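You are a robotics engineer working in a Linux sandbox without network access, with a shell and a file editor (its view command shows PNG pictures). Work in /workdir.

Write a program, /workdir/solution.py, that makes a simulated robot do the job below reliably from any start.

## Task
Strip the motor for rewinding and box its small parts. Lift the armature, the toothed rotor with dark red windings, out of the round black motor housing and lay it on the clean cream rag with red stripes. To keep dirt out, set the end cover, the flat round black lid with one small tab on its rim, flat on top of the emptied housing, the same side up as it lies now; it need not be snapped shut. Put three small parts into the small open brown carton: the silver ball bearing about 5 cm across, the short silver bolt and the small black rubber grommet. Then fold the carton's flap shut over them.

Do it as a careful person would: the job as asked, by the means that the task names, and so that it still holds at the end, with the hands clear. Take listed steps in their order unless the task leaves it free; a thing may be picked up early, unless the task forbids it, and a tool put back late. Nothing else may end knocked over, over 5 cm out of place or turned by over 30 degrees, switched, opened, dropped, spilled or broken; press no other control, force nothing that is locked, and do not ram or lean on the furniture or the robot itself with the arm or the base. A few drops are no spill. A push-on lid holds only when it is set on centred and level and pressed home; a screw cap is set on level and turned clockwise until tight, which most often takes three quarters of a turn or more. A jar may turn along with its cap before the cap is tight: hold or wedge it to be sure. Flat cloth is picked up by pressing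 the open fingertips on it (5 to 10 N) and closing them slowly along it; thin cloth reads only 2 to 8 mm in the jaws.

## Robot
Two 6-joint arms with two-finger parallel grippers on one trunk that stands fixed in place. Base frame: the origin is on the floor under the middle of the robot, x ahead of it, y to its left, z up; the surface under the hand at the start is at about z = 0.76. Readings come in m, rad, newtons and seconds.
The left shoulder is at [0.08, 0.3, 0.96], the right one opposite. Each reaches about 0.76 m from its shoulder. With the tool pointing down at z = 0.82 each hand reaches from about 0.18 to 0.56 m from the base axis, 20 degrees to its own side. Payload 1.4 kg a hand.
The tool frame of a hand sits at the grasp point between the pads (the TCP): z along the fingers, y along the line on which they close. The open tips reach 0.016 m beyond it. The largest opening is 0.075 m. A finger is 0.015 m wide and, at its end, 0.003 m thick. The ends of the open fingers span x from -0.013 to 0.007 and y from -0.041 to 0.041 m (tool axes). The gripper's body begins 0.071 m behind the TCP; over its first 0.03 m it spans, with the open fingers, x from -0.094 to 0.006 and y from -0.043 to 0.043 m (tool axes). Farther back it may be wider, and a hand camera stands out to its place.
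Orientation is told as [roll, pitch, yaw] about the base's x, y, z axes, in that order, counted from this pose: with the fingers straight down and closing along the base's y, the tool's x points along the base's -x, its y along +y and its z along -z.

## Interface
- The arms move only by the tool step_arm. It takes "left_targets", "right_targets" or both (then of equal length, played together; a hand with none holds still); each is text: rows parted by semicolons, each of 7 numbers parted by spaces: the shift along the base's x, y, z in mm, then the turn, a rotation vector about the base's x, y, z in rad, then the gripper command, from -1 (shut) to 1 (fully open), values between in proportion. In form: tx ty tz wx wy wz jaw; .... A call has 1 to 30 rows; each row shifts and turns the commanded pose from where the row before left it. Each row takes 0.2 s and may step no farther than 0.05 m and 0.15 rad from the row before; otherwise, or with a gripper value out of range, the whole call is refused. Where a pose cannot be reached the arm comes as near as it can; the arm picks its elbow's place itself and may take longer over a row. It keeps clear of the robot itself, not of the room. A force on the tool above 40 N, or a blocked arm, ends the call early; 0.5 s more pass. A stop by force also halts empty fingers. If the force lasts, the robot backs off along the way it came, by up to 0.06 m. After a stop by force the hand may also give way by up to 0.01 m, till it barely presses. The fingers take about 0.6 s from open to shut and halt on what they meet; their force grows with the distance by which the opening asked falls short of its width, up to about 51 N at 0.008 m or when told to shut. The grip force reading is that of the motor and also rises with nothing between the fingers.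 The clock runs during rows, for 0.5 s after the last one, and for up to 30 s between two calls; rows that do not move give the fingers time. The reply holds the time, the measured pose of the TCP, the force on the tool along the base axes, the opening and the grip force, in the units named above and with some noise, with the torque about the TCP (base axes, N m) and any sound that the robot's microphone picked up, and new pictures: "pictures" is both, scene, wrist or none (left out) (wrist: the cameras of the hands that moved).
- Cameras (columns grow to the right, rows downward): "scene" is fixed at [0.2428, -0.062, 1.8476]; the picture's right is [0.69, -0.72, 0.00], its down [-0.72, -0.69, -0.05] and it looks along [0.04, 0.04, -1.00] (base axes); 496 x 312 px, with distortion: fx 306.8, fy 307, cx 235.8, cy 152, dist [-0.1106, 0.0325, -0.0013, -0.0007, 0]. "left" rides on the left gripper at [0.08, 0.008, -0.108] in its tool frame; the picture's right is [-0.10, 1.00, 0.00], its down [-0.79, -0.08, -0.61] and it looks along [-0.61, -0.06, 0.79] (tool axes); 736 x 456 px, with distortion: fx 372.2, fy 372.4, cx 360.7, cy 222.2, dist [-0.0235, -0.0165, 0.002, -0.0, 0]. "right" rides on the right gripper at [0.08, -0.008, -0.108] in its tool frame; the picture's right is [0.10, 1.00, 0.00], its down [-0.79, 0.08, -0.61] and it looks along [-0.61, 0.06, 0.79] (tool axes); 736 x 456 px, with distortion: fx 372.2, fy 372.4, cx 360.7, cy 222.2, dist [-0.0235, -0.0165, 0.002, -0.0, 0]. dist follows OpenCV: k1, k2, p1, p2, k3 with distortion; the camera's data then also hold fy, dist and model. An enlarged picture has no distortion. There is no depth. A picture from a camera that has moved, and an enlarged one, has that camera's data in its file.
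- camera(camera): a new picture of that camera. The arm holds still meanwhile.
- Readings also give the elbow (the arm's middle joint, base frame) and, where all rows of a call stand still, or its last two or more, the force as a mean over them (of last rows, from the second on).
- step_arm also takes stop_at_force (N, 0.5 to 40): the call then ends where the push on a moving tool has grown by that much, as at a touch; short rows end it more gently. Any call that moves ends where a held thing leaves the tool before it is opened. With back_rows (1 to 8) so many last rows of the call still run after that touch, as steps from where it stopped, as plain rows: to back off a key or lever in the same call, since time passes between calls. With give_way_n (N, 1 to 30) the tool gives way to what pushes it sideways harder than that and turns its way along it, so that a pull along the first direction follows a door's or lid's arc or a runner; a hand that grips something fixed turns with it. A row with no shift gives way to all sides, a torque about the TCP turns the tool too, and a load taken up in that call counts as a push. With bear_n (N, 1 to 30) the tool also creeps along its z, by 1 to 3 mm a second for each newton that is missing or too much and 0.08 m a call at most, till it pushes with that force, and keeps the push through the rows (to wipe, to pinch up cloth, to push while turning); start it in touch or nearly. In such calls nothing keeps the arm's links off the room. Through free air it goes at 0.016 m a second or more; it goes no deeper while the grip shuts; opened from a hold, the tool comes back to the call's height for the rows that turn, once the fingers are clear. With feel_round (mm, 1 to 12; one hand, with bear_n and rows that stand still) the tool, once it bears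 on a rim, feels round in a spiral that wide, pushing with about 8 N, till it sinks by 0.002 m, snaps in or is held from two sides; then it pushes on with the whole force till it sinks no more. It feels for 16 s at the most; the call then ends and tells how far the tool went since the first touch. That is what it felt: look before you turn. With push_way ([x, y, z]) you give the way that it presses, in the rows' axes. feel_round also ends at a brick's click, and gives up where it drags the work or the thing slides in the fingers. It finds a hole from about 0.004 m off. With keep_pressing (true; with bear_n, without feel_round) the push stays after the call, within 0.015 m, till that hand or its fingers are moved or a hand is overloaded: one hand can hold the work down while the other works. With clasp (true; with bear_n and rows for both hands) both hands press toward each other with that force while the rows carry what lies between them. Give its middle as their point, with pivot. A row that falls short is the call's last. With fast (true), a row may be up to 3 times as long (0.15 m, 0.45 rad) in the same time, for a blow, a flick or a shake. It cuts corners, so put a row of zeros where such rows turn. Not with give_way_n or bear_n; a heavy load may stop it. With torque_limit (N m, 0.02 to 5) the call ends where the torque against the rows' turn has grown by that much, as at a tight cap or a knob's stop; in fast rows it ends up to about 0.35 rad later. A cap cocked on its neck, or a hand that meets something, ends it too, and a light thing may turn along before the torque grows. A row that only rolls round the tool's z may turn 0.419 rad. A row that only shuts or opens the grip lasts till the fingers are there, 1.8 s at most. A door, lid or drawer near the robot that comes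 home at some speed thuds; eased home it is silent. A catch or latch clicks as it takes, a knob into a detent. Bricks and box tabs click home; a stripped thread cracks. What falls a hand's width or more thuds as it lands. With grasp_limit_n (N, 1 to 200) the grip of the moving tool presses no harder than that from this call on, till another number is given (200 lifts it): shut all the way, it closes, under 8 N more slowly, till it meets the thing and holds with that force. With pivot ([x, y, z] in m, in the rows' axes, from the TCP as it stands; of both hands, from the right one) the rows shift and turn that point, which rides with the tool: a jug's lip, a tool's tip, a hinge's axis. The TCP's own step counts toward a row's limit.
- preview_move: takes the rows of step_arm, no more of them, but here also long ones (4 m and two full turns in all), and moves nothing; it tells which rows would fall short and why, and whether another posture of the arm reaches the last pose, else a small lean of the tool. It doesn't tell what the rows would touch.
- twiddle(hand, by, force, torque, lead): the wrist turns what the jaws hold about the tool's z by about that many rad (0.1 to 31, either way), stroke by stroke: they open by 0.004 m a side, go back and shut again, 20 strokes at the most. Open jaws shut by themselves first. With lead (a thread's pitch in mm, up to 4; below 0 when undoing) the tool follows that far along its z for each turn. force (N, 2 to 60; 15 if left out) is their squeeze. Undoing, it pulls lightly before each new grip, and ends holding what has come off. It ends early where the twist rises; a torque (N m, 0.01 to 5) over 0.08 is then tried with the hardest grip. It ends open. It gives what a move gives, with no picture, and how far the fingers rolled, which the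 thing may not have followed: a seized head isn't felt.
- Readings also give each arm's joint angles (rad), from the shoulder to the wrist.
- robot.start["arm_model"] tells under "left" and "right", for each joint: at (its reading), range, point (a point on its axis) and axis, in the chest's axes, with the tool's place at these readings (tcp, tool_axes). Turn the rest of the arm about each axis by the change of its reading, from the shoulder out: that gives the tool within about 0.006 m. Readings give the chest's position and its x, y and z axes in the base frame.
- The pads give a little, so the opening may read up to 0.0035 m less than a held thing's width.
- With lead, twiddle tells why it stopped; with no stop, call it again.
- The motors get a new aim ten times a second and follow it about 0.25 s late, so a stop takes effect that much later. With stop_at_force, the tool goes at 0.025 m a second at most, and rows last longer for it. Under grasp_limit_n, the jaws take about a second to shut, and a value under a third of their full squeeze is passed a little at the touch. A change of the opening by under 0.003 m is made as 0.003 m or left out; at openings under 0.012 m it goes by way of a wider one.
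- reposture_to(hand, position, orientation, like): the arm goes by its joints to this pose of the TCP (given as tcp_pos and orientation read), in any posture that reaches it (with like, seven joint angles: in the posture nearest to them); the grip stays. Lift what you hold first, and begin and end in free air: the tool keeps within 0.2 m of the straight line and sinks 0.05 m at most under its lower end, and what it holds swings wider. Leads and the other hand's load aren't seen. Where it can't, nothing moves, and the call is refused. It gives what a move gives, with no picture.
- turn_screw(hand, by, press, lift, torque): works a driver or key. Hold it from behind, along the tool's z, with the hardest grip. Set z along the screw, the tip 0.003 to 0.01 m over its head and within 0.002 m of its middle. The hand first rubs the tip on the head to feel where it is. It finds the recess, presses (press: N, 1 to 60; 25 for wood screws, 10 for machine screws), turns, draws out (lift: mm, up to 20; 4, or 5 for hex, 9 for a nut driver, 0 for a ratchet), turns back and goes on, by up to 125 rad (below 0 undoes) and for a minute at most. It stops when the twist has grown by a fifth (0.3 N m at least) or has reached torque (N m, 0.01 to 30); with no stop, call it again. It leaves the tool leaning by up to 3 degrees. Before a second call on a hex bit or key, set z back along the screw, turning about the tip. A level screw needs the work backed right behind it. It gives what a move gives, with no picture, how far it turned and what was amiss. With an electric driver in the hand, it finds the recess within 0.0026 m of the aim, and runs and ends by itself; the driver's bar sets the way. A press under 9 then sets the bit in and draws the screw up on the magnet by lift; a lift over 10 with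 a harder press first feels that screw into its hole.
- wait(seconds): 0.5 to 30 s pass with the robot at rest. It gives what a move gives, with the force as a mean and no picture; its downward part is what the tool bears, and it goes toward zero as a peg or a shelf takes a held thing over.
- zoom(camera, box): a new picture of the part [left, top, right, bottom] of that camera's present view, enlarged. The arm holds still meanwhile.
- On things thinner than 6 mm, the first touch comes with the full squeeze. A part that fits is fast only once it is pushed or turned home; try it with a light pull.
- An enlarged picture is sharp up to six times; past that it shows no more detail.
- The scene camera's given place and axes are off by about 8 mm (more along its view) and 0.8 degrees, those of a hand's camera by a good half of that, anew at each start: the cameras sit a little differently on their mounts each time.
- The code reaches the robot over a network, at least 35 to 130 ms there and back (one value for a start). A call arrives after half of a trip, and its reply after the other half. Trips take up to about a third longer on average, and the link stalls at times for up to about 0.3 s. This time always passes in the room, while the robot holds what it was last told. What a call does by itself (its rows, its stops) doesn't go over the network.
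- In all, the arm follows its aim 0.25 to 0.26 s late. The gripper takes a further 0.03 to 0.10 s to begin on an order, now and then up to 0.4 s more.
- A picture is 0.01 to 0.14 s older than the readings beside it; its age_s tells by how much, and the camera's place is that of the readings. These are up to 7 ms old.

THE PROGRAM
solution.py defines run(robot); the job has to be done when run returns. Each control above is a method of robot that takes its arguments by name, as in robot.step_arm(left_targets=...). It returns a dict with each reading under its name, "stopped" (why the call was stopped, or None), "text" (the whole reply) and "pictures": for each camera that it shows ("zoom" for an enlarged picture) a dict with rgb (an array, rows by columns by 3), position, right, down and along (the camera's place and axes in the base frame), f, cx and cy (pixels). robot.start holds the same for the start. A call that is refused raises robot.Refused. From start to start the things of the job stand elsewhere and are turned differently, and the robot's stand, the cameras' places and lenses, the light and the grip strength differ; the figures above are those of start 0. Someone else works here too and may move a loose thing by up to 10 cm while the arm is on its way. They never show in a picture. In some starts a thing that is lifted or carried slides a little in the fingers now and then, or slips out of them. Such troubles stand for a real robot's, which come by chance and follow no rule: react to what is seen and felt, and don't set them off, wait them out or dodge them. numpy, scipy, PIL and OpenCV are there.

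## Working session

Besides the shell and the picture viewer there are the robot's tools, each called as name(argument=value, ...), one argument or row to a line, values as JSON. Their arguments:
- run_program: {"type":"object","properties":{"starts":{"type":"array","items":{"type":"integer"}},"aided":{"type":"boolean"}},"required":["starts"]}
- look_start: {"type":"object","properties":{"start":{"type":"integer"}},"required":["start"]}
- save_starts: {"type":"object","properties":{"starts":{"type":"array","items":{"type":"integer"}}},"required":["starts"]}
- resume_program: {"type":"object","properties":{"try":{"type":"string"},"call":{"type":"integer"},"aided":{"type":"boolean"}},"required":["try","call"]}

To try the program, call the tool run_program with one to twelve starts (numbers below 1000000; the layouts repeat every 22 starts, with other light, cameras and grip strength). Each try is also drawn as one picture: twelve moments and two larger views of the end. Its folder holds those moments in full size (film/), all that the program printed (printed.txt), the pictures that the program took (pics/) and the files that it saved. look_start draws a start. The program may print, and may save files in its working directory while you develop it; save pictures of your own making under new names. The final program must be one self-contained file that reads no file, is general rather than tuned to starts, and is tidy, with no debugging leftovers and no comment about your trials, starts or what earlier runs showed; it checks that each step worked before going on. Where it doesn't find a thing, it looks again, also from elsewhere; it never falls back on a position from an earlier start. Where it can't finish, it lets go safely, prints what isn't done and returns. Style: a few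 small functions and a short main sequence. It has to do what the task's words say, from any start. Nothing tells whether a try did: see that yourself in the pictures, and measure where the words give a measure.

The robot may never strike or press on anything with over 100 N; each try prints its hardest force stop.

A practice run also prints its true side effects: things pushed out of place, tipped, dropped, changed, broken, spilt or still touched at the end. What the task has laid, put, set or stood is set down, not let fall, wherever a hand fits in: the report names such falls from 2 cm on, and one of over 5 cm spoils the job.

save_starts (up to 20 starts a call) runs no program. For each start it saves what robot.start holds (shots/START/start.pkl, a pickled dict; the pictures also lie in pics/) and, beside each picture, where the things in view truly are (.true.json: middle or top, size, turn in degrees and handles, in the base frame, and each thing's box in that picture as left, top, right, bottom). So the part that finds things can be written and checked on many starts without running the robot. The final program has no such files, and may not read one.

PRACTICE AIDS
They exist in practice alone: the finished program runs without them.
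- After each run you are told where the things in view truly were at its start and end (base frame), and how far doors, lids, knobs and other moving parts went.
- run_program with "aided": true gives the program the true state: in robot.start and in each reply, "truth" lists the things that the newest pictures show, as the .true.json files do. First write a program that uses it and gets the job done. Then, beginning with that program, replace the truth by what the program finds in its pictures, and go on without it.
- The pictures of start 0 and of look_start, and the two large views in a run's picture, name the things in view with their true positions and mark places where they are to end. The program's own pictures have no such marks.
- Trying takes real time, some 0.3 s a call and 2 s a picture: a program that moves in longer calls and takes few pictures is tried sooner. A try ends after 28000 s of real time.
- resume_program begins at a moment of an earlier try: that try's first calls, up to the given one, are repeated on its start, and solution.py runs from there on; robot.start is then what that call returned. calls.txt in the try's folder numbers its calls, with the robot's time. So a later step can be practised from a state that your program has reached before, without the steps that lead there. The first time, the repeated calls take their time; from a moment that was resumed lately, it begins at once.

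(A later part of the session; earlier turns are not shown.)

run_program(
  starts=[0],
  aided=true,
)

```text
start 0: the program ran to its end; ended at 2 s after 8 calls; force stops 0; side effects: none; picture: runs/005_start0/film.png
truly, at the start (base frame, m): motor armature middle [0.43, 0.23, 0.797], turned -90.0 degrees; clean cream rag middle [0.373, 0.438, 0.761], its own corners [[0.266, 0.535, 0.761], [0.275, 0.338, 0.761], [0.473, 0.345, 0.762], [0.465, 0.542, 0.761]], 100% lying open; motor end cover middle [0.471, 0.05, 0.774], turned -90.0 degrees; motor housing middle [0.43, 0.224, 0.783], turned -90.0 degrees; old bearing middle [0.323, 0.235, 0.767], turned 167.0 degrees; small open carton middle [0.336, -0.17, 0.817], turned 10.0 degrees; rubber grommet middle [0.238, 0.114, 0.771], turned -132.0 degrees; short bolt middle [0.324, 0.165, 0.764], turned -77.0 degrees; carton flap middle [0.325, -0.104, 0.881], turned to 11.7 degrees (shut 180.0, open 0.0); air-con compressor middle [0.622, 0.345, 0.833], turned -90.0 degrees; small pry bar middle [0.675, 0.291, 0.767], turned 4.0 degrees; grey screwdriver middle [0.648, 0.061, 0.776], turned -13.0 degrees; extension bar middle [0.648, 0.101, 0.768], turned -22.0 degrees; small spanner middle [0.71, 0.238, 0.765], turned -30.0 degrees; small hex key middle [0.715, 0.215, 0.766], turned -92.0 degrees; medium hex key middle [0.679, 0.151, 0.766], turned -160.0 degrees
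truly, at the end (base frame, m): motor armature middle [0.43, 0.23, 0.797], turned -90.0 degrees; clean cream rag middle [0.373, 0.438, 0.761], its own corners [[0.266, 0.535, 0.761], [0.275, 0.338, 0.761], [0.473, 0.345, 0.762], [0.465, 0.542, 0.761]], 100% lying open; motor end cover middle [0.471, 0.05, 0.774], turned -90.0 degrees; motor housing middle [0.43, 0.224, 0.783], turned -90.0 degrees; old bearing middle [0.323, 0.235, 0.767], turned 167.0 degrees; small open carton middle [0.336, -0.17, 0.817], turned 10.0 degrees; rubber grommet middle [0.238, 0.114, 0.771], turned -132.0 degrees; carton flap middle [0.325, -0.104, 0.881], turned to 11.7 degrees (shut 180.0, open 0.0); air-con compressor middle [0.622, 0.345, 0.833], turned -90.0 degrees; grey screwdriver middle [0.648, 0.061, 0.776], turned -13.0 degrees; extension bar middle [0.648, 0.101, 0.768], turned -22.0 degrees; small pry bar middle [0.675, 0.291, 0.767], turned 4.0 degrees; medium hex key middle [0.679, 0.151, 0.766], turned -160.0 degrees; small hex key middle [0.715, 0.215, 0.766], turned -92.0 degrees; small spanner middle [0.71, 0.238, 0.765], turned -30.0 degrees; ball-pein hammer middle [0.652, -0.06, 0.777], turned -25.0 degrees
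truly, parts that move: carton flap turns from 180 (shut) to 0 (open) degrees: 11.7 at the start, 11.7 to 11.7 on the way, 11.7 at the end
01, 0.9601]
chest axes: [[1.0, 0.0, 0.0], [0.0, 1.0, 0.0], [0.0, 0.0, 1.0]]
dict_keys(['stopped', 'text', 'clock', 'left_tcp_pos', 'left_orientation', 'left_force', 'left_moment', 'left_opening', 'left_grip_force', 'left_joint angles', 'left_elbow', 'right_tcp_pos', 'right_orientation', 'right_force', 'right_moment', 'right_opening', 'right_grip_force', 'right_joint angles', 'right_elbow', "left joints allow a turn about the tool's z of", 'chest position', 'chest axes', 'truth', 'pictures'])
{'position': array([0.3151, 0.2298, 1.0749]), 'right': array([ 0.1039,  0.9946, -0.0108]), 'down': array([ 0.7778, -0.0745,  0.6241]), 'along': array([ 0.6199, -0.0733, -0.7812]), 'f': 839.0, 'cx': 369.5, 'cy': 278.5, 'age_s': 0.048, 'rgb': (454, 736, 3)}
left hand would fall short: row 1 (row 1: joint 4 at its end (1 is at the shoulder); short by 0.44 m and 0.0 rad; no clear posture reaches the last pose from here)
dict_keys(['stopped', 'text', 'left hand would fall short', 'truth', 'pictures'])
..............................................................................................................................................................................................................................................................................................................................................................................................................................................................................................................................................................................................................................................................................................................................................................................................................................................................................................................................................................................................................................................................................................................................................................................................................................................................................................................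..............................................................................................................................................................................................................................................
```

```bash
cd /workdir; ls -R runs/005_start0; cut -c1-500 runs/005_start0/printed.txt | head -70; cat runs/005_start0/calls.txt; python3 - <<'E'
from PIL import Image
import glob,numpy as np
fs=sorted(glob.glob('/workdir/runs/005_start0/pics/*zoom*.png')); print(fs)
ims=[np.array(Image.open(f).convert('RGB').resize((736,456))) for f in fs]
Image.fromarray(np.vstack([np.hstack(ims[i:i+2]) for i in (0,2,4)])).save('/workdir/tmp/a.png')
E
```

```text
runs/005_start0:
calls.txt
film
film.png
pics
printed.txt
solution.py

runs/005_start0/film:
00_0s.png
01_0s.png
02_0s.png
03_2s.png
04_2s.png
05_2s.png
06_2s.png
07_2s.png
08_2s.png
09_2s.png
10_2s.png
11_2s.png

runs/005_start0/pics:
000_left.json
000_left.png
000_right.json
000_right.png
000_scene.json
000_scene.png
001_zoom.json
001_zoom.png
002_zoom.json
002_zoom.png
003_zoom.json
003_zoom.png
004_zoom.json
004_zoom.png
005_zoom.json
005_zoom.png
006_left.json
006_left.png
006_scene.json
006_scene.png
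007_zoom.json
007_zoom.png
/workdir/runs/005_start0
motor housing 0.5613386631011963 {'position': array([ 0.2428, -0.062 ,  1.8476]), 'right': array([ 0.6897, -0.7241,  0.    ]), 'down': array([-0.7231, -0.6886, -0.0546]), 'along': array([ 0.0395,  0.0377, -0.9985]), 'f': 1789.9, 'cx': 382.9, 'cy': 615.5, 'age_s': 0.021, 'rgb': (312, 496, 3)}
5.83 times; it has an f, cx and cy of its own
motor end cover 0.39350128173828125 {'position': array([ 0.2428, -0.062 ,  1.8476]), 'right': array([ 0.6897, -0.7241,  0.    ]), 'down': array([-0.7231, -0.6886, -0.0546]), 'along': array([ 0.0395,  0.0377, -0.9985]), 'f': 1808.7, 'cx': 121.3, 'cy': 464.6, 'age_s': 0.035, 'rgb': (312, 496, 3)}
5.90 times; it has an f, cx and cy of its own
old bearing 0.45267558097839355 {'position': array([ 0.2428, -0.062 ,  1.8476]), 'right': array([ 0.6897, -0.7241,  0.    ]), 'down': array([-0.7231, -0.6886, -0.0546]), 'along': array([ 0.0395,  0.0377, -0.9985]), 'f': 1796.1, 'cx': 514.0, 'cy': 492.7, 'age_s': 0.049, 'rgb': (312, 496, 3)}
5.85 times; it has an f, cx and cy of its own
short bolt 0.4807889461517334 {'position': array([ 0.2428, -0.062 ,  1.8476]), 'right': array([ 0.6897, -0.7241,  0.    ]), 'down': array([-0.7231, -0.6886, -0.0546]), 'along': array([ 0.0395,  0.0377, -0.9985]), 'f': 1815.0, 'cx': 432.1, 'cy': 418.1, 'age_s': 0.029, 'rgb': (312, 496, 3)}
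5.92 times; it has an f, cx and cy of its own
small open carton 0.355562686920166 {'position': array([ 0.2428, -0.062 ,  1.8476]), 'right': array([ 0.6897, -0.7241,  0.    ]), 'down': array([-0.7231, -0.6886, -0.0546]), 'along': array([ 0.0395,  0.0377, -0.9985]), 'f': 1818.2, 'cx': -5.1, 'cy': 47.5, 'age_s': 0.042, 'rgb': (312, 496, 3)}
5.93 times; it has an f, cx and cy of its own
clock: 1.8
left_tcp_pos: [0.3971, 0.2214, 0.9689]
left_orientation: [-0.012, -0.014, -0.003]
left_force: [-6.1, 0.7, -3.0]
left_moment: [0.01, -0.01, -0.04]
left_opening: 0.075
left_grip_force: 0.0
left_joint angles: [0.199, 0.443, 0.0, 1.323, 1.36, 1.56, 0.197]
left_elbow: [0.1909, 0.274, 1.1978]
right_tcp_pos: [0.4001, -0.3004, 0.8864]
right_orientation: [-0.007, -0.014, 0.007]
right_force: [-0.3, 0.2, 0.3]
right_moment: [0.03, 0.0, 0.04]
right_opening: 0.075
right_grip_force: 0.1
right_joint angles: [0.002, 0.463, 0.0, 1.625, 1.038, 1.576, -0.003]
right_elbow: [0.198, -0.2999, 1.1962]
left joints allow a turn about the tool's z of: [2.269, -1.92]
chest position: [-0.0001, -0.0001, 0.9601]
chest axes: [[1.0, 0.0, 0.0], [0.0, 1.0, 0.0], [0.0, 0.0, 1.0]]
dict_keys(['stopped', 'text', 'clock', 'left_tcp_pos', 'left_orientation', 'left_force', 'left_moment', 'left_opening', 'left_grip_force', 'left_joint angles', 'left_elbow', 'right_tcp_pos', 'right_orientation', 'right_force', 'right_moment', 'right_opening', 'right_grip_force', 'right_joint angles', 'right_elbow', "left joints allow a turn about the tool's z of", 'chest position', 'chest axes', 'truth', 'pictures'])
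{'position': array([0.3151, 0.2298, 1.0749]), 'right': array([ 0.1039,  0.9946, -0.0108]), 'down': array([ 0.7778, -0.0745,  0.6241]), 'along': array([ 0.6199, -0.0733, -0.7812]), 'f': 839.0, 'cx': 369.5, 'cy': 278.5, 'age_s': 0.048, 'rgb': (454, 736, 3)}
left hand would fall short: row 1 (row 1: joint 4 at its end (1 is at the shoulder); short by 0.44 m and 0.0 rad; no clear posture reaches the last pose from here)
dict_keys(['stopped', 'text', 'left hand would fall short', 'truth', 'pictures'])
....................................................................................................................................................................................................................................................................................................................................................................................................................................................................................................................
1 0.1 s zoom
2 0.1 s zoom
3 0.2 s zoom
4 0.3 s zoom
5 0.4 s zoom
6 1.8 s step_arm
7 1.9 s zoom
8 2.0 s preview_move
['/workdir/runs/005_start0/pics/001_zoom.png', '/workdir/runs/005_start0/pics/002_zoom.png', '/workdir/runs/005_start0/pics/003_zoom.png', '/workdir/runs/005_start0/pics/004_zoom.png', '/workdir/runs/005_start0/pics/005_zoom.png', '/workdir/runs/005_start0/pics/007_zoom.png']
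```

View /workdir/tmp/a.png

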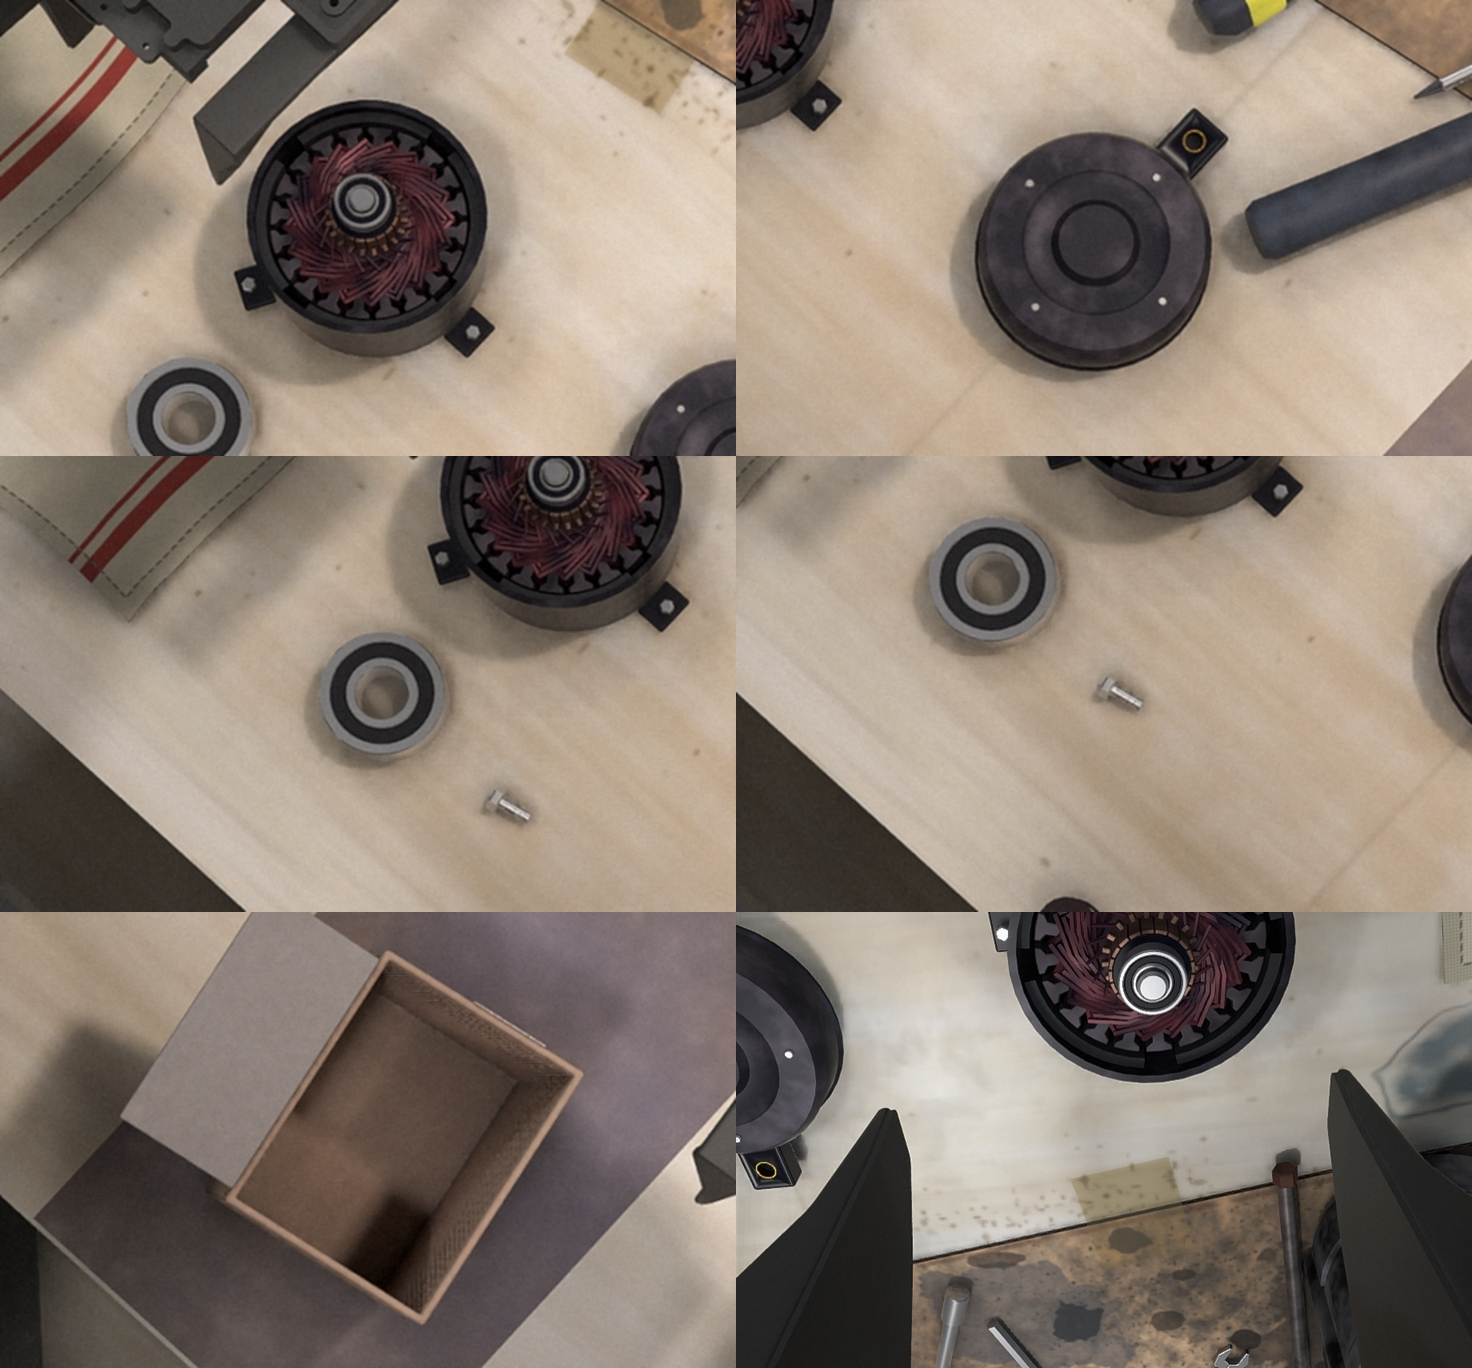

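```bash
cd /workdir; cat > dev/lib0.py <<'E'
import numpy as np, pickle, time, os, sys
from scipy.spatial.transform import Rotation as Rot
np.set_printoptions(precision=4,suppress=True,linewidth=160)
R0=np.diag([-1.,1,-1])
def rpy(r,p,y): return Rot.from_euler('xyz',[r,p,y]).as_matrix()@R0
def proj(p,X):
    d=np.array(X)-p['position']; x,y=d@p['right']/(d@p['along']),d@p['down']/(d@p['along'])
    k=p.get('dist',[0,0]); r2=x*x+y*y; s=1+k[0]*r2+k[1]*r2*r2
    return p['f']*x*s+p['cx'],p['f']*y*s+p['cy']
LOG=[]
class Arm:
    def __init__(s,robot,h):
        s.r,s.h=robot,h; s.last=robot.start; s.jaw=1
        s.p,s.R=s.pose()
    def pose(s): return np.array(s.last[s.h+'_tcp_pos']),rpy(*s.last[s.h+'_orientation'])
    def go(s,p,R=None,jaw=None,step=0.03,turn=0.1,hold=0,**kw):
        p=np.array(p,float); R=s.R if R is None else R
        if jaw is not None: s.jaw=jaw
        d=p-s.p; w=Rot.from_matrix(R@s.R.T).as_rotvec()
        n=int(max(1,np.ceil(np.linalg.norm(d)/step),np.ceil(np.linalg.norm(w)/turn)))
        rows=[' '.join('%.5f'%v for v in [*(d/n*1000),*(w/n),s.jaw])]*n+['0 0 0 0 0 0 %.4f'%s.jaw]*hold
        while rows:
            k=dict(kw)
            if len(rows)>30: k.pop('pictures',None)
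            s.last=s.r.step_arm(**{s.h+'_targets':';'.join(rows[:30])},**k); rows=rows[30:]
            LOG.append(s.last)
            if s.last['stopped']: print('STOP',s.last['stopped']); break
        s.p,s.R=p,R
        q,Q=s.pose()
        print(s.h,'t',s.last['clock'],'cmd',p,'err',(q-p)*1000,np.degrees(Rot.from_matrix(Q@R.T).as_rotvec()).round(1),'F',s.last[s.h+'_force'],'open',s.last[s.h+'_opening'],s.last[s.h+'_grip_force'],'q',s.last[s.h+'_joint angles'])
        return s.last
def save():
    pickle.dump(LOG,open('log.pkl','wb')); print(' '*1200)
E
cat > dev/e1.py <<'E'
def run(robot):
    L,Rr=Arm(robot,'left'),Arm(robot,'right')
    LOG.append(robot.start)
    def shot(c,box=None):
        r=robot.zoom(camera=c,box=box) if box else robot.camera(camera=c); LOG.append(r)
    L.go([0.40,0.3,0.93],rpy(0,0,0))
    for i in range(3): L.go([0.40,0.3,0.93])
    # side view of the cover
    L.go([0.38,0.08,0.90],rpy(0,-0.7,-0.3))
    L.go([0.39,0.075,0.815],pictures='both')
    shot('left',[210,130,510,316])
    L.go([0.37,0.08,0.90])
    L.go([0.36,0.23,0.90],rpy(0,-0.7,0))
    L.go([0.36,0.23,0.84],pictures='both')
    shot('left',[210,130,510,316])
    L.go([0.36,0.23,0.95])
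    # look at each other
    L.go([0.38,0.20,1.0],rpy(0,-0.9,-1.57))
    Rr.go([0.40,-0.3,0.98],rpy(0,0,0))
    Rr.go([0.36,-0.02,0.98],rpy(0,0,0),pictures='both'); shot('left')
    Rr.go([0.36,-0.02,0.98],rpy(0,0,1.57),pictures='both'); shot('left')
    Rr.go([0.36,-0.02,0.98],jaw=-1,hold=4,pictures='both'); shot('left')
    Rr.go([0.36,-0.02,0.98],rpy(0,0,0),pictures='both'); shot('left')
    save()
E
cat dev/lib0.py dev/e1.py > solution.py
```

```text
(no output)
```

run_program(
  starts=[0],
  aided=true,
)

```text
start 0: the program ran to its end; ended at 30 s after 22 calls; force stops 0; side effects: none; picture: runs/006_start0/film.png
truly, at the start (base frame, m): motor armature middle [0.43, 0.23, 0.797], turned -90.0 degrees; clean cream rag middle [0.373, 0.438, 0.761], its own corners [[0.266, 0.535, 0.761], [0.275, 0.338, 0.761], [0.473, 0.345, 0.762], [0.465, 0.542, 0.761]], 100% lying open; motor end cover middle [0.471, 0.05, 0.774], turned -90.0 degrees; motor housing middle [0.43, 0.224, 0.783], turned -90.0 degrees; old bearing middle [0.323, 0.235, 0.767], turned 167.0 degrees; small open carton middle [0.336, -0.17, 0.817], turned 10.0 degrees; rubber grommet middle [0.238, 0.114, 0.771], turned -132.0 degrees; short bolt middle [0.324, 0.165, 0.764], turned -77.0 degrees; carton flap middle [0.325, -0.104, 0.881], turned to 11.7 degrees (shut 180.0, open 0.0); air-con compressor middle [0.622, 0.345, 0.833], turned -90.0 degrees; small pry bar middle [0.675, 0.291, 0.767], turned 4.0 degrees; grey screwdriver middle [0.648, 0.061, 0.776], turned -13.0 degrees; extension bar middle [0.648, 0.101, 0.768], turned -22.0 degrees; small spanner middle [0.71, 0.238, 0.765], turned -30.0 degrees; small hex key middle [0.715, 0.215, 0.766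], turned -92.0 degrees; medium hex key middle [0.679, 0.151, 0.766], turned -160.0 degrees
truly, at the end (base frame, m): motor armature middle [0.43, 0.23, 0.797], turned -90.0 degrees; clean cream rag middle [0.373, 0.438, 0.761], its own corners [[0.266, 0.535, 0.761], [0.275, 0.338, 0.761], [0.473, 0.345, 0.762], [0.465, 0.542, 0.761]], 100% lying open; motor end cover middle [0.471, 0.05, 0.774], turned -90.0 degrees; motor housing middle [0.43, 0.224, 0.783], turned -90.0 degrees; old bearing middle [0.323, 0.235, 0.767], turned 167.0 degrees; small open carton middle [0.336, -0.17, 0.817], turned 10.0 degrees; rubber grommet middle [0.238, 0.114, 0.771], turned -132.0 degrees; short bolt middle [0.324, 0.165, 0.764], turned -77.0 degrees; carton flap middle [0.325, -0.104, 0.881], turned to 11.7 degrees (shut 180.0, open 0.0); compressor shaft middle [0.604, 0.347, 0.904], turned to -0.0 degrees (shut 0.0, open 360.0); compressor pulley seat middle [0.604, 0.347, 0.863], turned to 0.0 degrees (shut 0.0, open 360.0); grey screwdriver middle [0.648, 0.061, 0.776], turned -13.0 degrees; air-con compressor middle [0.622, 0.345, 0.833], turned -90.0 degrees; extension bar middle [0.648, 0.101, 0.768], turned -22.0 degrees; ball-pein hammer middle [0.652, -0.06, 0.777], turned -25.0 degrees; blue screwdriver middle [0.67, -0.033, 0.774], turned 157.0 degrees
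truly, parts that move: carton flap turns from 180 (shut) to 0 (open) degrees: 11.7 at the start, 11.7 to 11.7 on the way, 11.7 at the end; compressor pulley seat turns from 0 (shut) to 360 (open) degrees: 0 at the start, 0 to 0 on the way, 0 at the end; compressor shaft turns from 0 (shut) to 360 (open) degrees: -0 at the start, -0 to -0 on the way, -0 at the end
2.459, 0.229, 1.766, 0.234]
left t 10.9 cmd [0.36 0.23 0.84] err [1.  0.  4.5] [-0.1 -0.2  0.1] F [-0.4, -1.6, 2.9] open 0.075 0.0 q [0.298, -0.072, 0.0, 2.602, -0.072, 1.763, 0.232]
left t 12.4 cmd [0.36 0.23 0.95] err [-2.4  1.2 -4.6] [0.2 0.8 0.1] F [-1.0, -0.4, -4.1] open 0.075 0.1 q [0.297, -0.29, 0.0, 2.311, 0.457, 1.761, 0.232]
left t 16.2 cmd [0.38 0.2  1.  ] err [-3.6  0.5 -1.8] [0.7 0.4 0. ] F [-2.9, -1.6, -2.2] open 0.075 0.1 q [-0.005, 0.173, 0.0, 1.672, 1.306, 0.684, -1.574]
right t 17.6 cmd [ 0.4  -0.3   0.98] err [-0.5  0.5 -2.2] [-0.2  0.2  0.2] F [-6.4, 0.7, -3.2] open 0.075 0.0 q [0.003, 0.442, 0.0, 1.292, 1.412, 1.574, -0.002]
right t 20.2 cmd [ 0.36 -0.02  0.98] err [14.5 -8.8 -1.3] [ 3.2 -3.7  0.4] F [-5.8, -4.6, -3.8] open 0.075 0.0 q [0.646, 0.663, 0.0, 0.937, 1.456, 1.564, 0.639]
right t 24.1 cmd [ 0.36 -0.02  0.98] err [  9.8 -13.2  -8.9] [ 2.1 -1.5 -3.2] F [5.4, 5.5, 1.4] open 0.075 0.1 q [0.78, 0.658, 0.0, 0.976, 1.463, 1.564, -0.735]
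right t 26.2 cmd [ 0.36 -0.02  0.98] err [  8.3 -14.2  -9.4] [ 2.1 -1.1 -3. ] F [-1.4, -2.4, -2.6] open 0.0 32.0 q [0.78, 0.654, 0.0, 0.984, 1.463, 1.559, -0.738]
right t 30.1 cmd [ 0.36 -0.02  0.98] err [  7.  -13.4  -8.3] [ 1.4 -2.1 -2.1] F [6.6, 5.2, 2.0] open 0.0 32.1 q [0.648, 0.653, 0.0, 0.984, 1.459, 1.574, 0.686]
```

```bash
cd /workdir; head -8 runs/006_start0/printed.txt; ls runs/006_start0/pics/*.png | xargs -n1 basename | tr '\n' ' '; cat > dev/mont.py <<'E'
import sys,numpy as np
from PIL import Image, ImageDraw
def mont(fs,cols=2,w=736,out='/workdir/tmp/a.png'):
    h=int(w*456/736); ims=[]
    for f in fs:
        im=(Image.open(f).convert('RGB') if isinstance(f,str) else Image.fromarray(f)).resize((w,h),Image.LANCZOS)
        if isinstance(f,str): ImageDraw.Draw(im).text((4,4),f.split('/')[-1],fill=(255,255,0))
        ims.append(np.array(im))
    while len(ims)%cols: ims.append(ims[0]*0)
    Image.fromarray(np.vstack([np.hstack(ims[i:i+cols]) for i in range(0,len(ims),cols)])).save(out)
if __name__=='__main__':
    mont(sys.argv[3:],int(sys.argv[1]),int(sys.argv[2]))
E
cd runs/006_start0/pics; python3 /workdir/dev/mont.py 2 736 $(ls *zoom.png) $(ls *_left.png | tail -4)
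```

```text
left t 1.0 cmd [0.4  0.3  0.93] err [-2.6  0.8 -5.5] [-0.3  0.8  0. ] F [-3.3, -0.5, -3.5] open 0.075 0.0 q [-0.005, 0.45, 0.0, 1.496, 1.21, 1.566, -0.005]
left t 1.8 cmd [0.4  0.3  0.93] err [-2.5  0.8 -5.5] [-0.3  0.7  0. ] F [-1.0, -0.2, -2.1] open 0.075 0.0 q [-0.005, 0.45, 0.0, 1.496, 1.21, 1.566, -0.005]
left t 2.5 cmd [0.4  0.3  0.93] err [-2.4  0.8 -5.4] [-0.3  0.7  0. ] F [-0.3, 0.5, -1.9] open 0.075 0.0 q [-0.005, 0.45, 0.0, 1.496, 1.21, 1.566, -0.005]
left t 3.3 cmd [0.4  0.3  0.93] err [-2.4  0.8 -5.4] [-0.3  0.7  0. ] F [0.3, -0.1, -1.8] open 0.075 0.1 q [-0.005, 0.449, 0.0, 1.494, 1.21, 1.566, -0.005]
left t 5.5 cmd [0.38 0.08 0.9 ] err [ 0.7  0.  -0.1] [-0.2  0.5 -0.5] F [0.6, -0.6, 0.2] open 0.075 0.0 q [0.663, 0.101, 0.0, 2.154, 0.225, 1.791, 0.281]
left t 6.7 cmd [0.39  0.075 0.815] err [ 1.  -2.2  5. ] [-0.4 -0.2 -0.3] F [0.1, -0.1, 2.3] open 0.075 0.0 q [0.665, 0.328, 0.0, 2.26, -0.12, 1.798, 0.283]
left t 8.0 cmd [0.37 0.08 0.9 ] err [-1.5  1.5 -5.3] [ 0.5  0.7 -0.4] F [0.7, 1.3, -3.3] open 0.075 0.0 q [0.688, 0.08, 0.0, 2.196, 0.218, 1.81, 0.298]
left t 9.8 cmd [0.36 0.23 0.9 ] err [ 0.6 -0.7  1. ] [ 0.1 -0.2  0.1] F [-3.4, 0.9, -1.8] open 0.075 0.2 q [0.304, -0.225, 0.0, 2.459, 0.229, 1.766, 0.234]
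000_left.png 000_right.png 000_scene.png 007_left.png 007_scene.png 008_zoom.png 011_left.png 011_scene.png 012_zoom.png 017_right.png 017_scene.png 018_left.png 019_right.png 019_scene.png 020_left.png 021_right.png 021_scene.png 022_left.png 023_right.png 023_scene.png 024_left.png 
```

View /workdir/tmp/a.png

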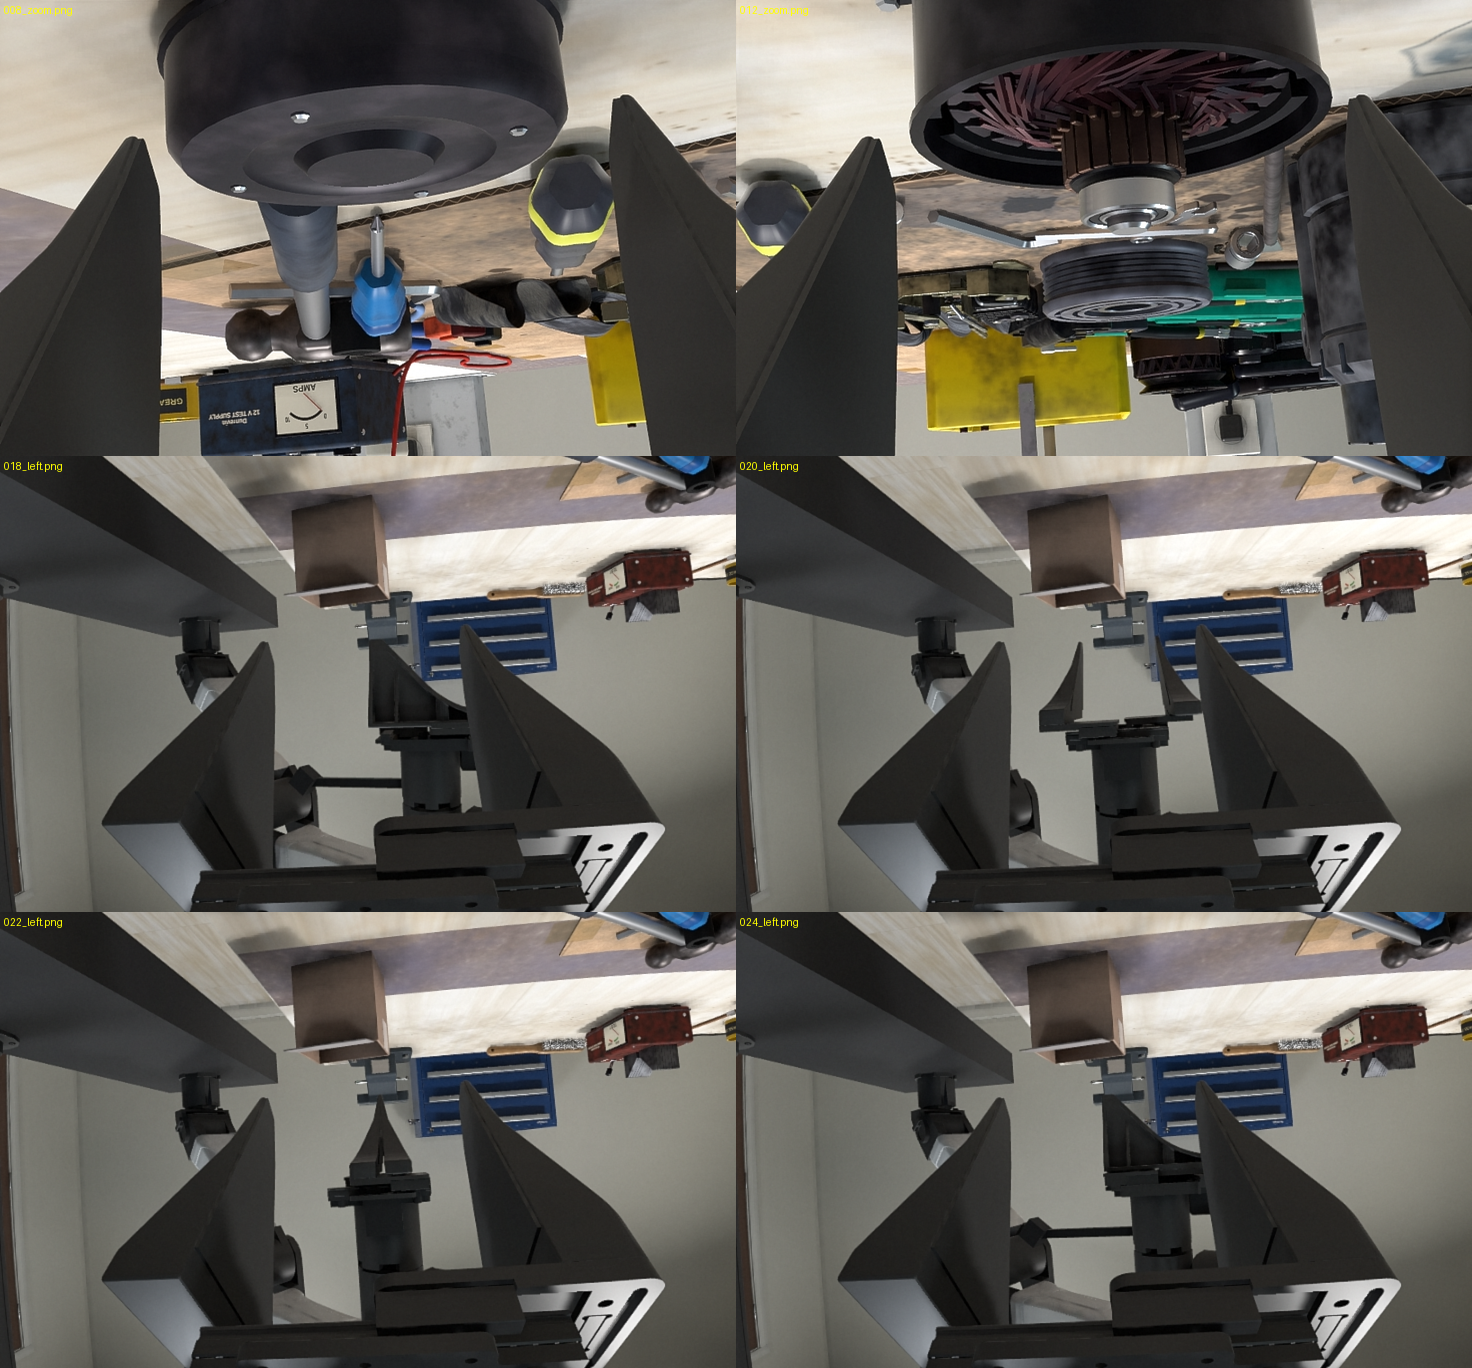

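```bash
cd /workdir; cat > dev/e1.py <<'E'
def run(robot):
    L,Rr=Arm(robot,'left'),Arm(robot,'right')
    LOG.append(robot.start)
    def shot(c,box=None):
        r=robot.zoom(camera=c,box=box) if box else robot.camera(camera=c); LOG.append(r)
    def at(c,X,w):
        r=robot.camera(camera=c); u,v=proj(r['pictures'][c],X)
        u=min(max(u,w),736-w); h=w*456/736; v=min(max(v,h),456-h)
        shot(c,[int(u-w),int(v-h),int(u+w),int(v+h)])
    L.go([0.40,0.3,0.93],rpy(0,0,0))
    tab=[0.39,0.11,0.775]
    L.go([0.33,0.11,0.90],rpy(0,-0.7,0))
    L.go([0.33,0.11,0.825]); at('left',tab,110)
    L.go([0.33,0.11,0.90])
    L.go([0.40,0.10,0.90],rpy(0,-0.7,-1.4))
    L.go([0.40,0.10,0.85]); at('left',tab,110)
    L.go([0.40,0.10,0.90])
    L.go([0.45,0.11,0.88],rpy(0,0,0)); at('left',tab,110)
    L.go([0.33,0.11,0.90])
    L.go([0.27,0.11,0.90],rpy(0,-0.5,0))
    L.go([0.30,0.11,0.84],rpy(0,-0.3,0)); at('left',[0.299, 0.113, 0.771],80)
    L.go([0.33,0.11,0.95])
    # look at each other
    L.go([0.36,0.20,1.03],rpy(0,-0.92,-1.57))
    Rr.go([0.40,-0.3,0.96],rpy(0,0,0))
    Rr.go([0.36,-0.1,0.96],rpy(0,0,0)); at('left',Rr.p+[0,0,0.05],110)
    Rr.go([0.36,-0.1,0.96],rpy(0,0,1.57)); at('left',Rr.p+[0,0,0.05],110)
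    Rr.go([0.36,-0.1,0.96],jaw=-1,hold=4); at('left',Rr.p+[0,0,0.05],110)
    Rr.go([0.36,-0.1,0.96],rpy(0,0,-1.57)); at('left',Rr.p+[0,0,0.05],110)
    save()
E
cat dev/lib0.py dev/e1.py > solution.py
```

```text
(no output)
```

run_program(
  starts=[11],
  aided=true,
)

```text
start 11: the program ran to its end; ended at 44 s after 35 calls; force stops 0; side effects: none; picture: runs/007_start11/film.png
truly, at the start (base frame, m): motor armature middle [0.43, 0.23, 0.797], turned -90.0 degrees; clean cream rag middle [0.373, 0.438, 0.761], its own corners [[0.266, 0.535, 0.761], [0.275, 0.338, 0.761], [0.473, 0.345, 0.762], [0.465, 0.542, 0.761]], 100% lying open; motor end cover middle [0.396, 0.051, 0.774], turned -3.0 degrees; motor housing middle [0.43, 0.224, 0.783], turned -90.0 degrees; old bearing middle [0.321, 0.297, 0.767], turned -116.0 degrees; small open carton middle [0.381, -0.108, 0.817], turned 122.0 degrees; rubber grommet middle [0.299, 0.113, 0.771], turned 80.0 degrees; carton flap middle [0.324, -0.144, 0.881], turned to 11.7 degrees (shut 180.0, open 0.0); compressor shaft middle [0.604, 0.347, 0.904], turned to -0.0 degrees (shut 0.0, open 360.0); compressor pulley seat middle [0.604, 0.347, 0.863], turned to 0.0 degrees (shut 0.0, open 360.0); air-con compressor middle [0.622, 0.345, 0.833], turned -90.0 degrees; small pry bar middle [0.675, 0.291, 0.767], turned 4.0 degrees; grey screwdriver middle [0.648, 0.061, 0.776], turned -13.0 degrees; extension bar middle [0.648, 0.101, 0.768], turned -22.0 degrees; small spanner middle [0.71, 0.238, 0.765], turned -30.0 degrees; small hex key middle [0.715, 0.215, 0.766], turned -92.0 degrees
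truly, at the end (base frame, m): motor armature middle [0.43, 0.23, 0.797], turned -90.0 degrees; clean cream rag middle [0.373, 0.438, 0.761], its own corners [[0.266, 0.535, 0.761], [0.275, 0.338, 0.761], [0.473, 0.345, 0.762], [0.465, 0.542, 0.761]], 100% lying open; motor end cover middle [0.396, 0.051, 0.774], turned -3.0 degrees; motor housing middle [0.43, 0.224, 0.783], turned -90.0 degrees; old bearing middle [0.321, 0.297, 0.767], turned -116.0 degrees; small open carton middle [0.381, -0.108, 0.817], turned 122.0 degrees; rubber grommet middle [0.299, 0.113, 0.771], turned 80.0 degrees; carton flap middle [0.324, -0.144, 0.881], turned to 11.7 degrees (shut 180.0, open 0.0); compressor shaft middle [0.604, 0.347, 0.904], turned to -0.0 degrees (shut 0.0, open 360.0); compressor pulley seat middle [0.604, 0.347, 0.863], turned to 0.0 degrees (shut 0.0, open 360.0); grey screwdriver middle [0.648, 0.061, 0.776], turned -13.0 degrees; air-con compressor middle [0.622, 0.345, 0.833], turned -90.0 degrees; ball-pein hammer middle [0.652, -0.06, 0.777], turned -25.0 degrees; blue screwdriver middle [0.67, -0.033, 0.774], turned 157.0 degrees; extension bar middle [0.648, 0.101, 0.768], turned -22.0 degrees; small pry bar middle [0.675, 0.291, 0.767], turned 4.0 degrees
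truly, parts that move: carton flap turns from 180 (shut) to 0 (open) degrees: 11.7 at the start, 11.7 to 11.7 on the way, 11.7 at the end; compressor shaft turns from 0 (shut) to 360 (open) degrees: -0 at the start, -0 to -0 on the way, -0 at the end; compressor pulley seat turns from 0 (shut) to 360 (open) degrees: 0 at the start, 0 to 0 on the way, 0 at the end
, -0.105, 0.0, 2.26, 0.646, 1.923, 0.775]
left t 20.4 cmd [0.3  0.11 0.84] err [-5.9  1.2  1.2] [ 0.1 -0.1  0.1] F [-3.5, 2.9, -0.1] open 0.075 0.0 q [0.696, 0.171, 0.0, 2.204, 0.534, 1.765, 0.675]
left t 22.1 cmd [0.33 0.11 0.95] err [-5.8  0.5 -4.3] [0.5 0.4 0.2] F [-3.2, 2.2, -3.2] open 0.075 0.1 q [0.637, 0.129, 0.0, 1.81, 0.97, 1.752, 0.618]
left t 26.2 cmd [0.36 0.2  1.03] err [-1.3  0.  -1.2] [ 0.2  0.2 -0.1] F [0.5, 0.1, -0.8] open 0.075 0.0 q [-0.017, 0.115, 0.0, 1.63, 1.428, 0.656, -1.604]
right t 27.5 cmd [ 0.4  -0.3   0.96] err [-1.2 -0.8 -6. ] [-0.2  0.8  0.2] F [-3.8, 0.1, -3.3] open 0.075 0.0 q [0.0, 0.447, 0.0, 1.382, 1.326, 1.574, -0.003]
right t 29.5 cmd [ 0.36 -0.1   0.96] err [ 1.2 -1.4  0.3] [ 0.2 -0.3  0.2] F [-8.8, -4.8, -4.0] open 0.075 0.0 q [0.522, 0.492, 0.0, 1.288, 1.356, 1.571, 0.518]
right t 33.7 cmd [ 0.36 -0.1   0.96] err [ 1.5  0.8 -3.4] [-0.5  0.5 -0.5] F [4.2, 3.0, 1.6] open 0.075 0.1 q [0.682, 0.468, 0.0, 1.339, 1.347, 1.571, -0.881]
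right t 36.0 cmd [ 0.36 -0.1   0.96] err [ 1.1  0.5 -3.6] [-0.3  0.3 -0.2] F [3.2, 2.7, 0.0] open 0.0 42.4 q [0.682, 0.461, 0.0, 1.349, 1.339, 1.571, -0.883]
right t 44.0 cmd [ 0.36 -0.1   0.96] err [ 0.5 -0.4 -2.5] [-0.1  0.4  0.2] F [5.6, 1.9, 2.5] open 0.0 42.8 q [0.476, 0.264, 0.0, 1.614, 1.271, 1.569, 2.042]
```

```bash
cd /workdir/runs; d=$(ls -d */ | tail -1); cd $d/pics; python3 /workdir/dev/mont.py 2 736 $(ls *zoom.png)
```

```text
(no output)
```

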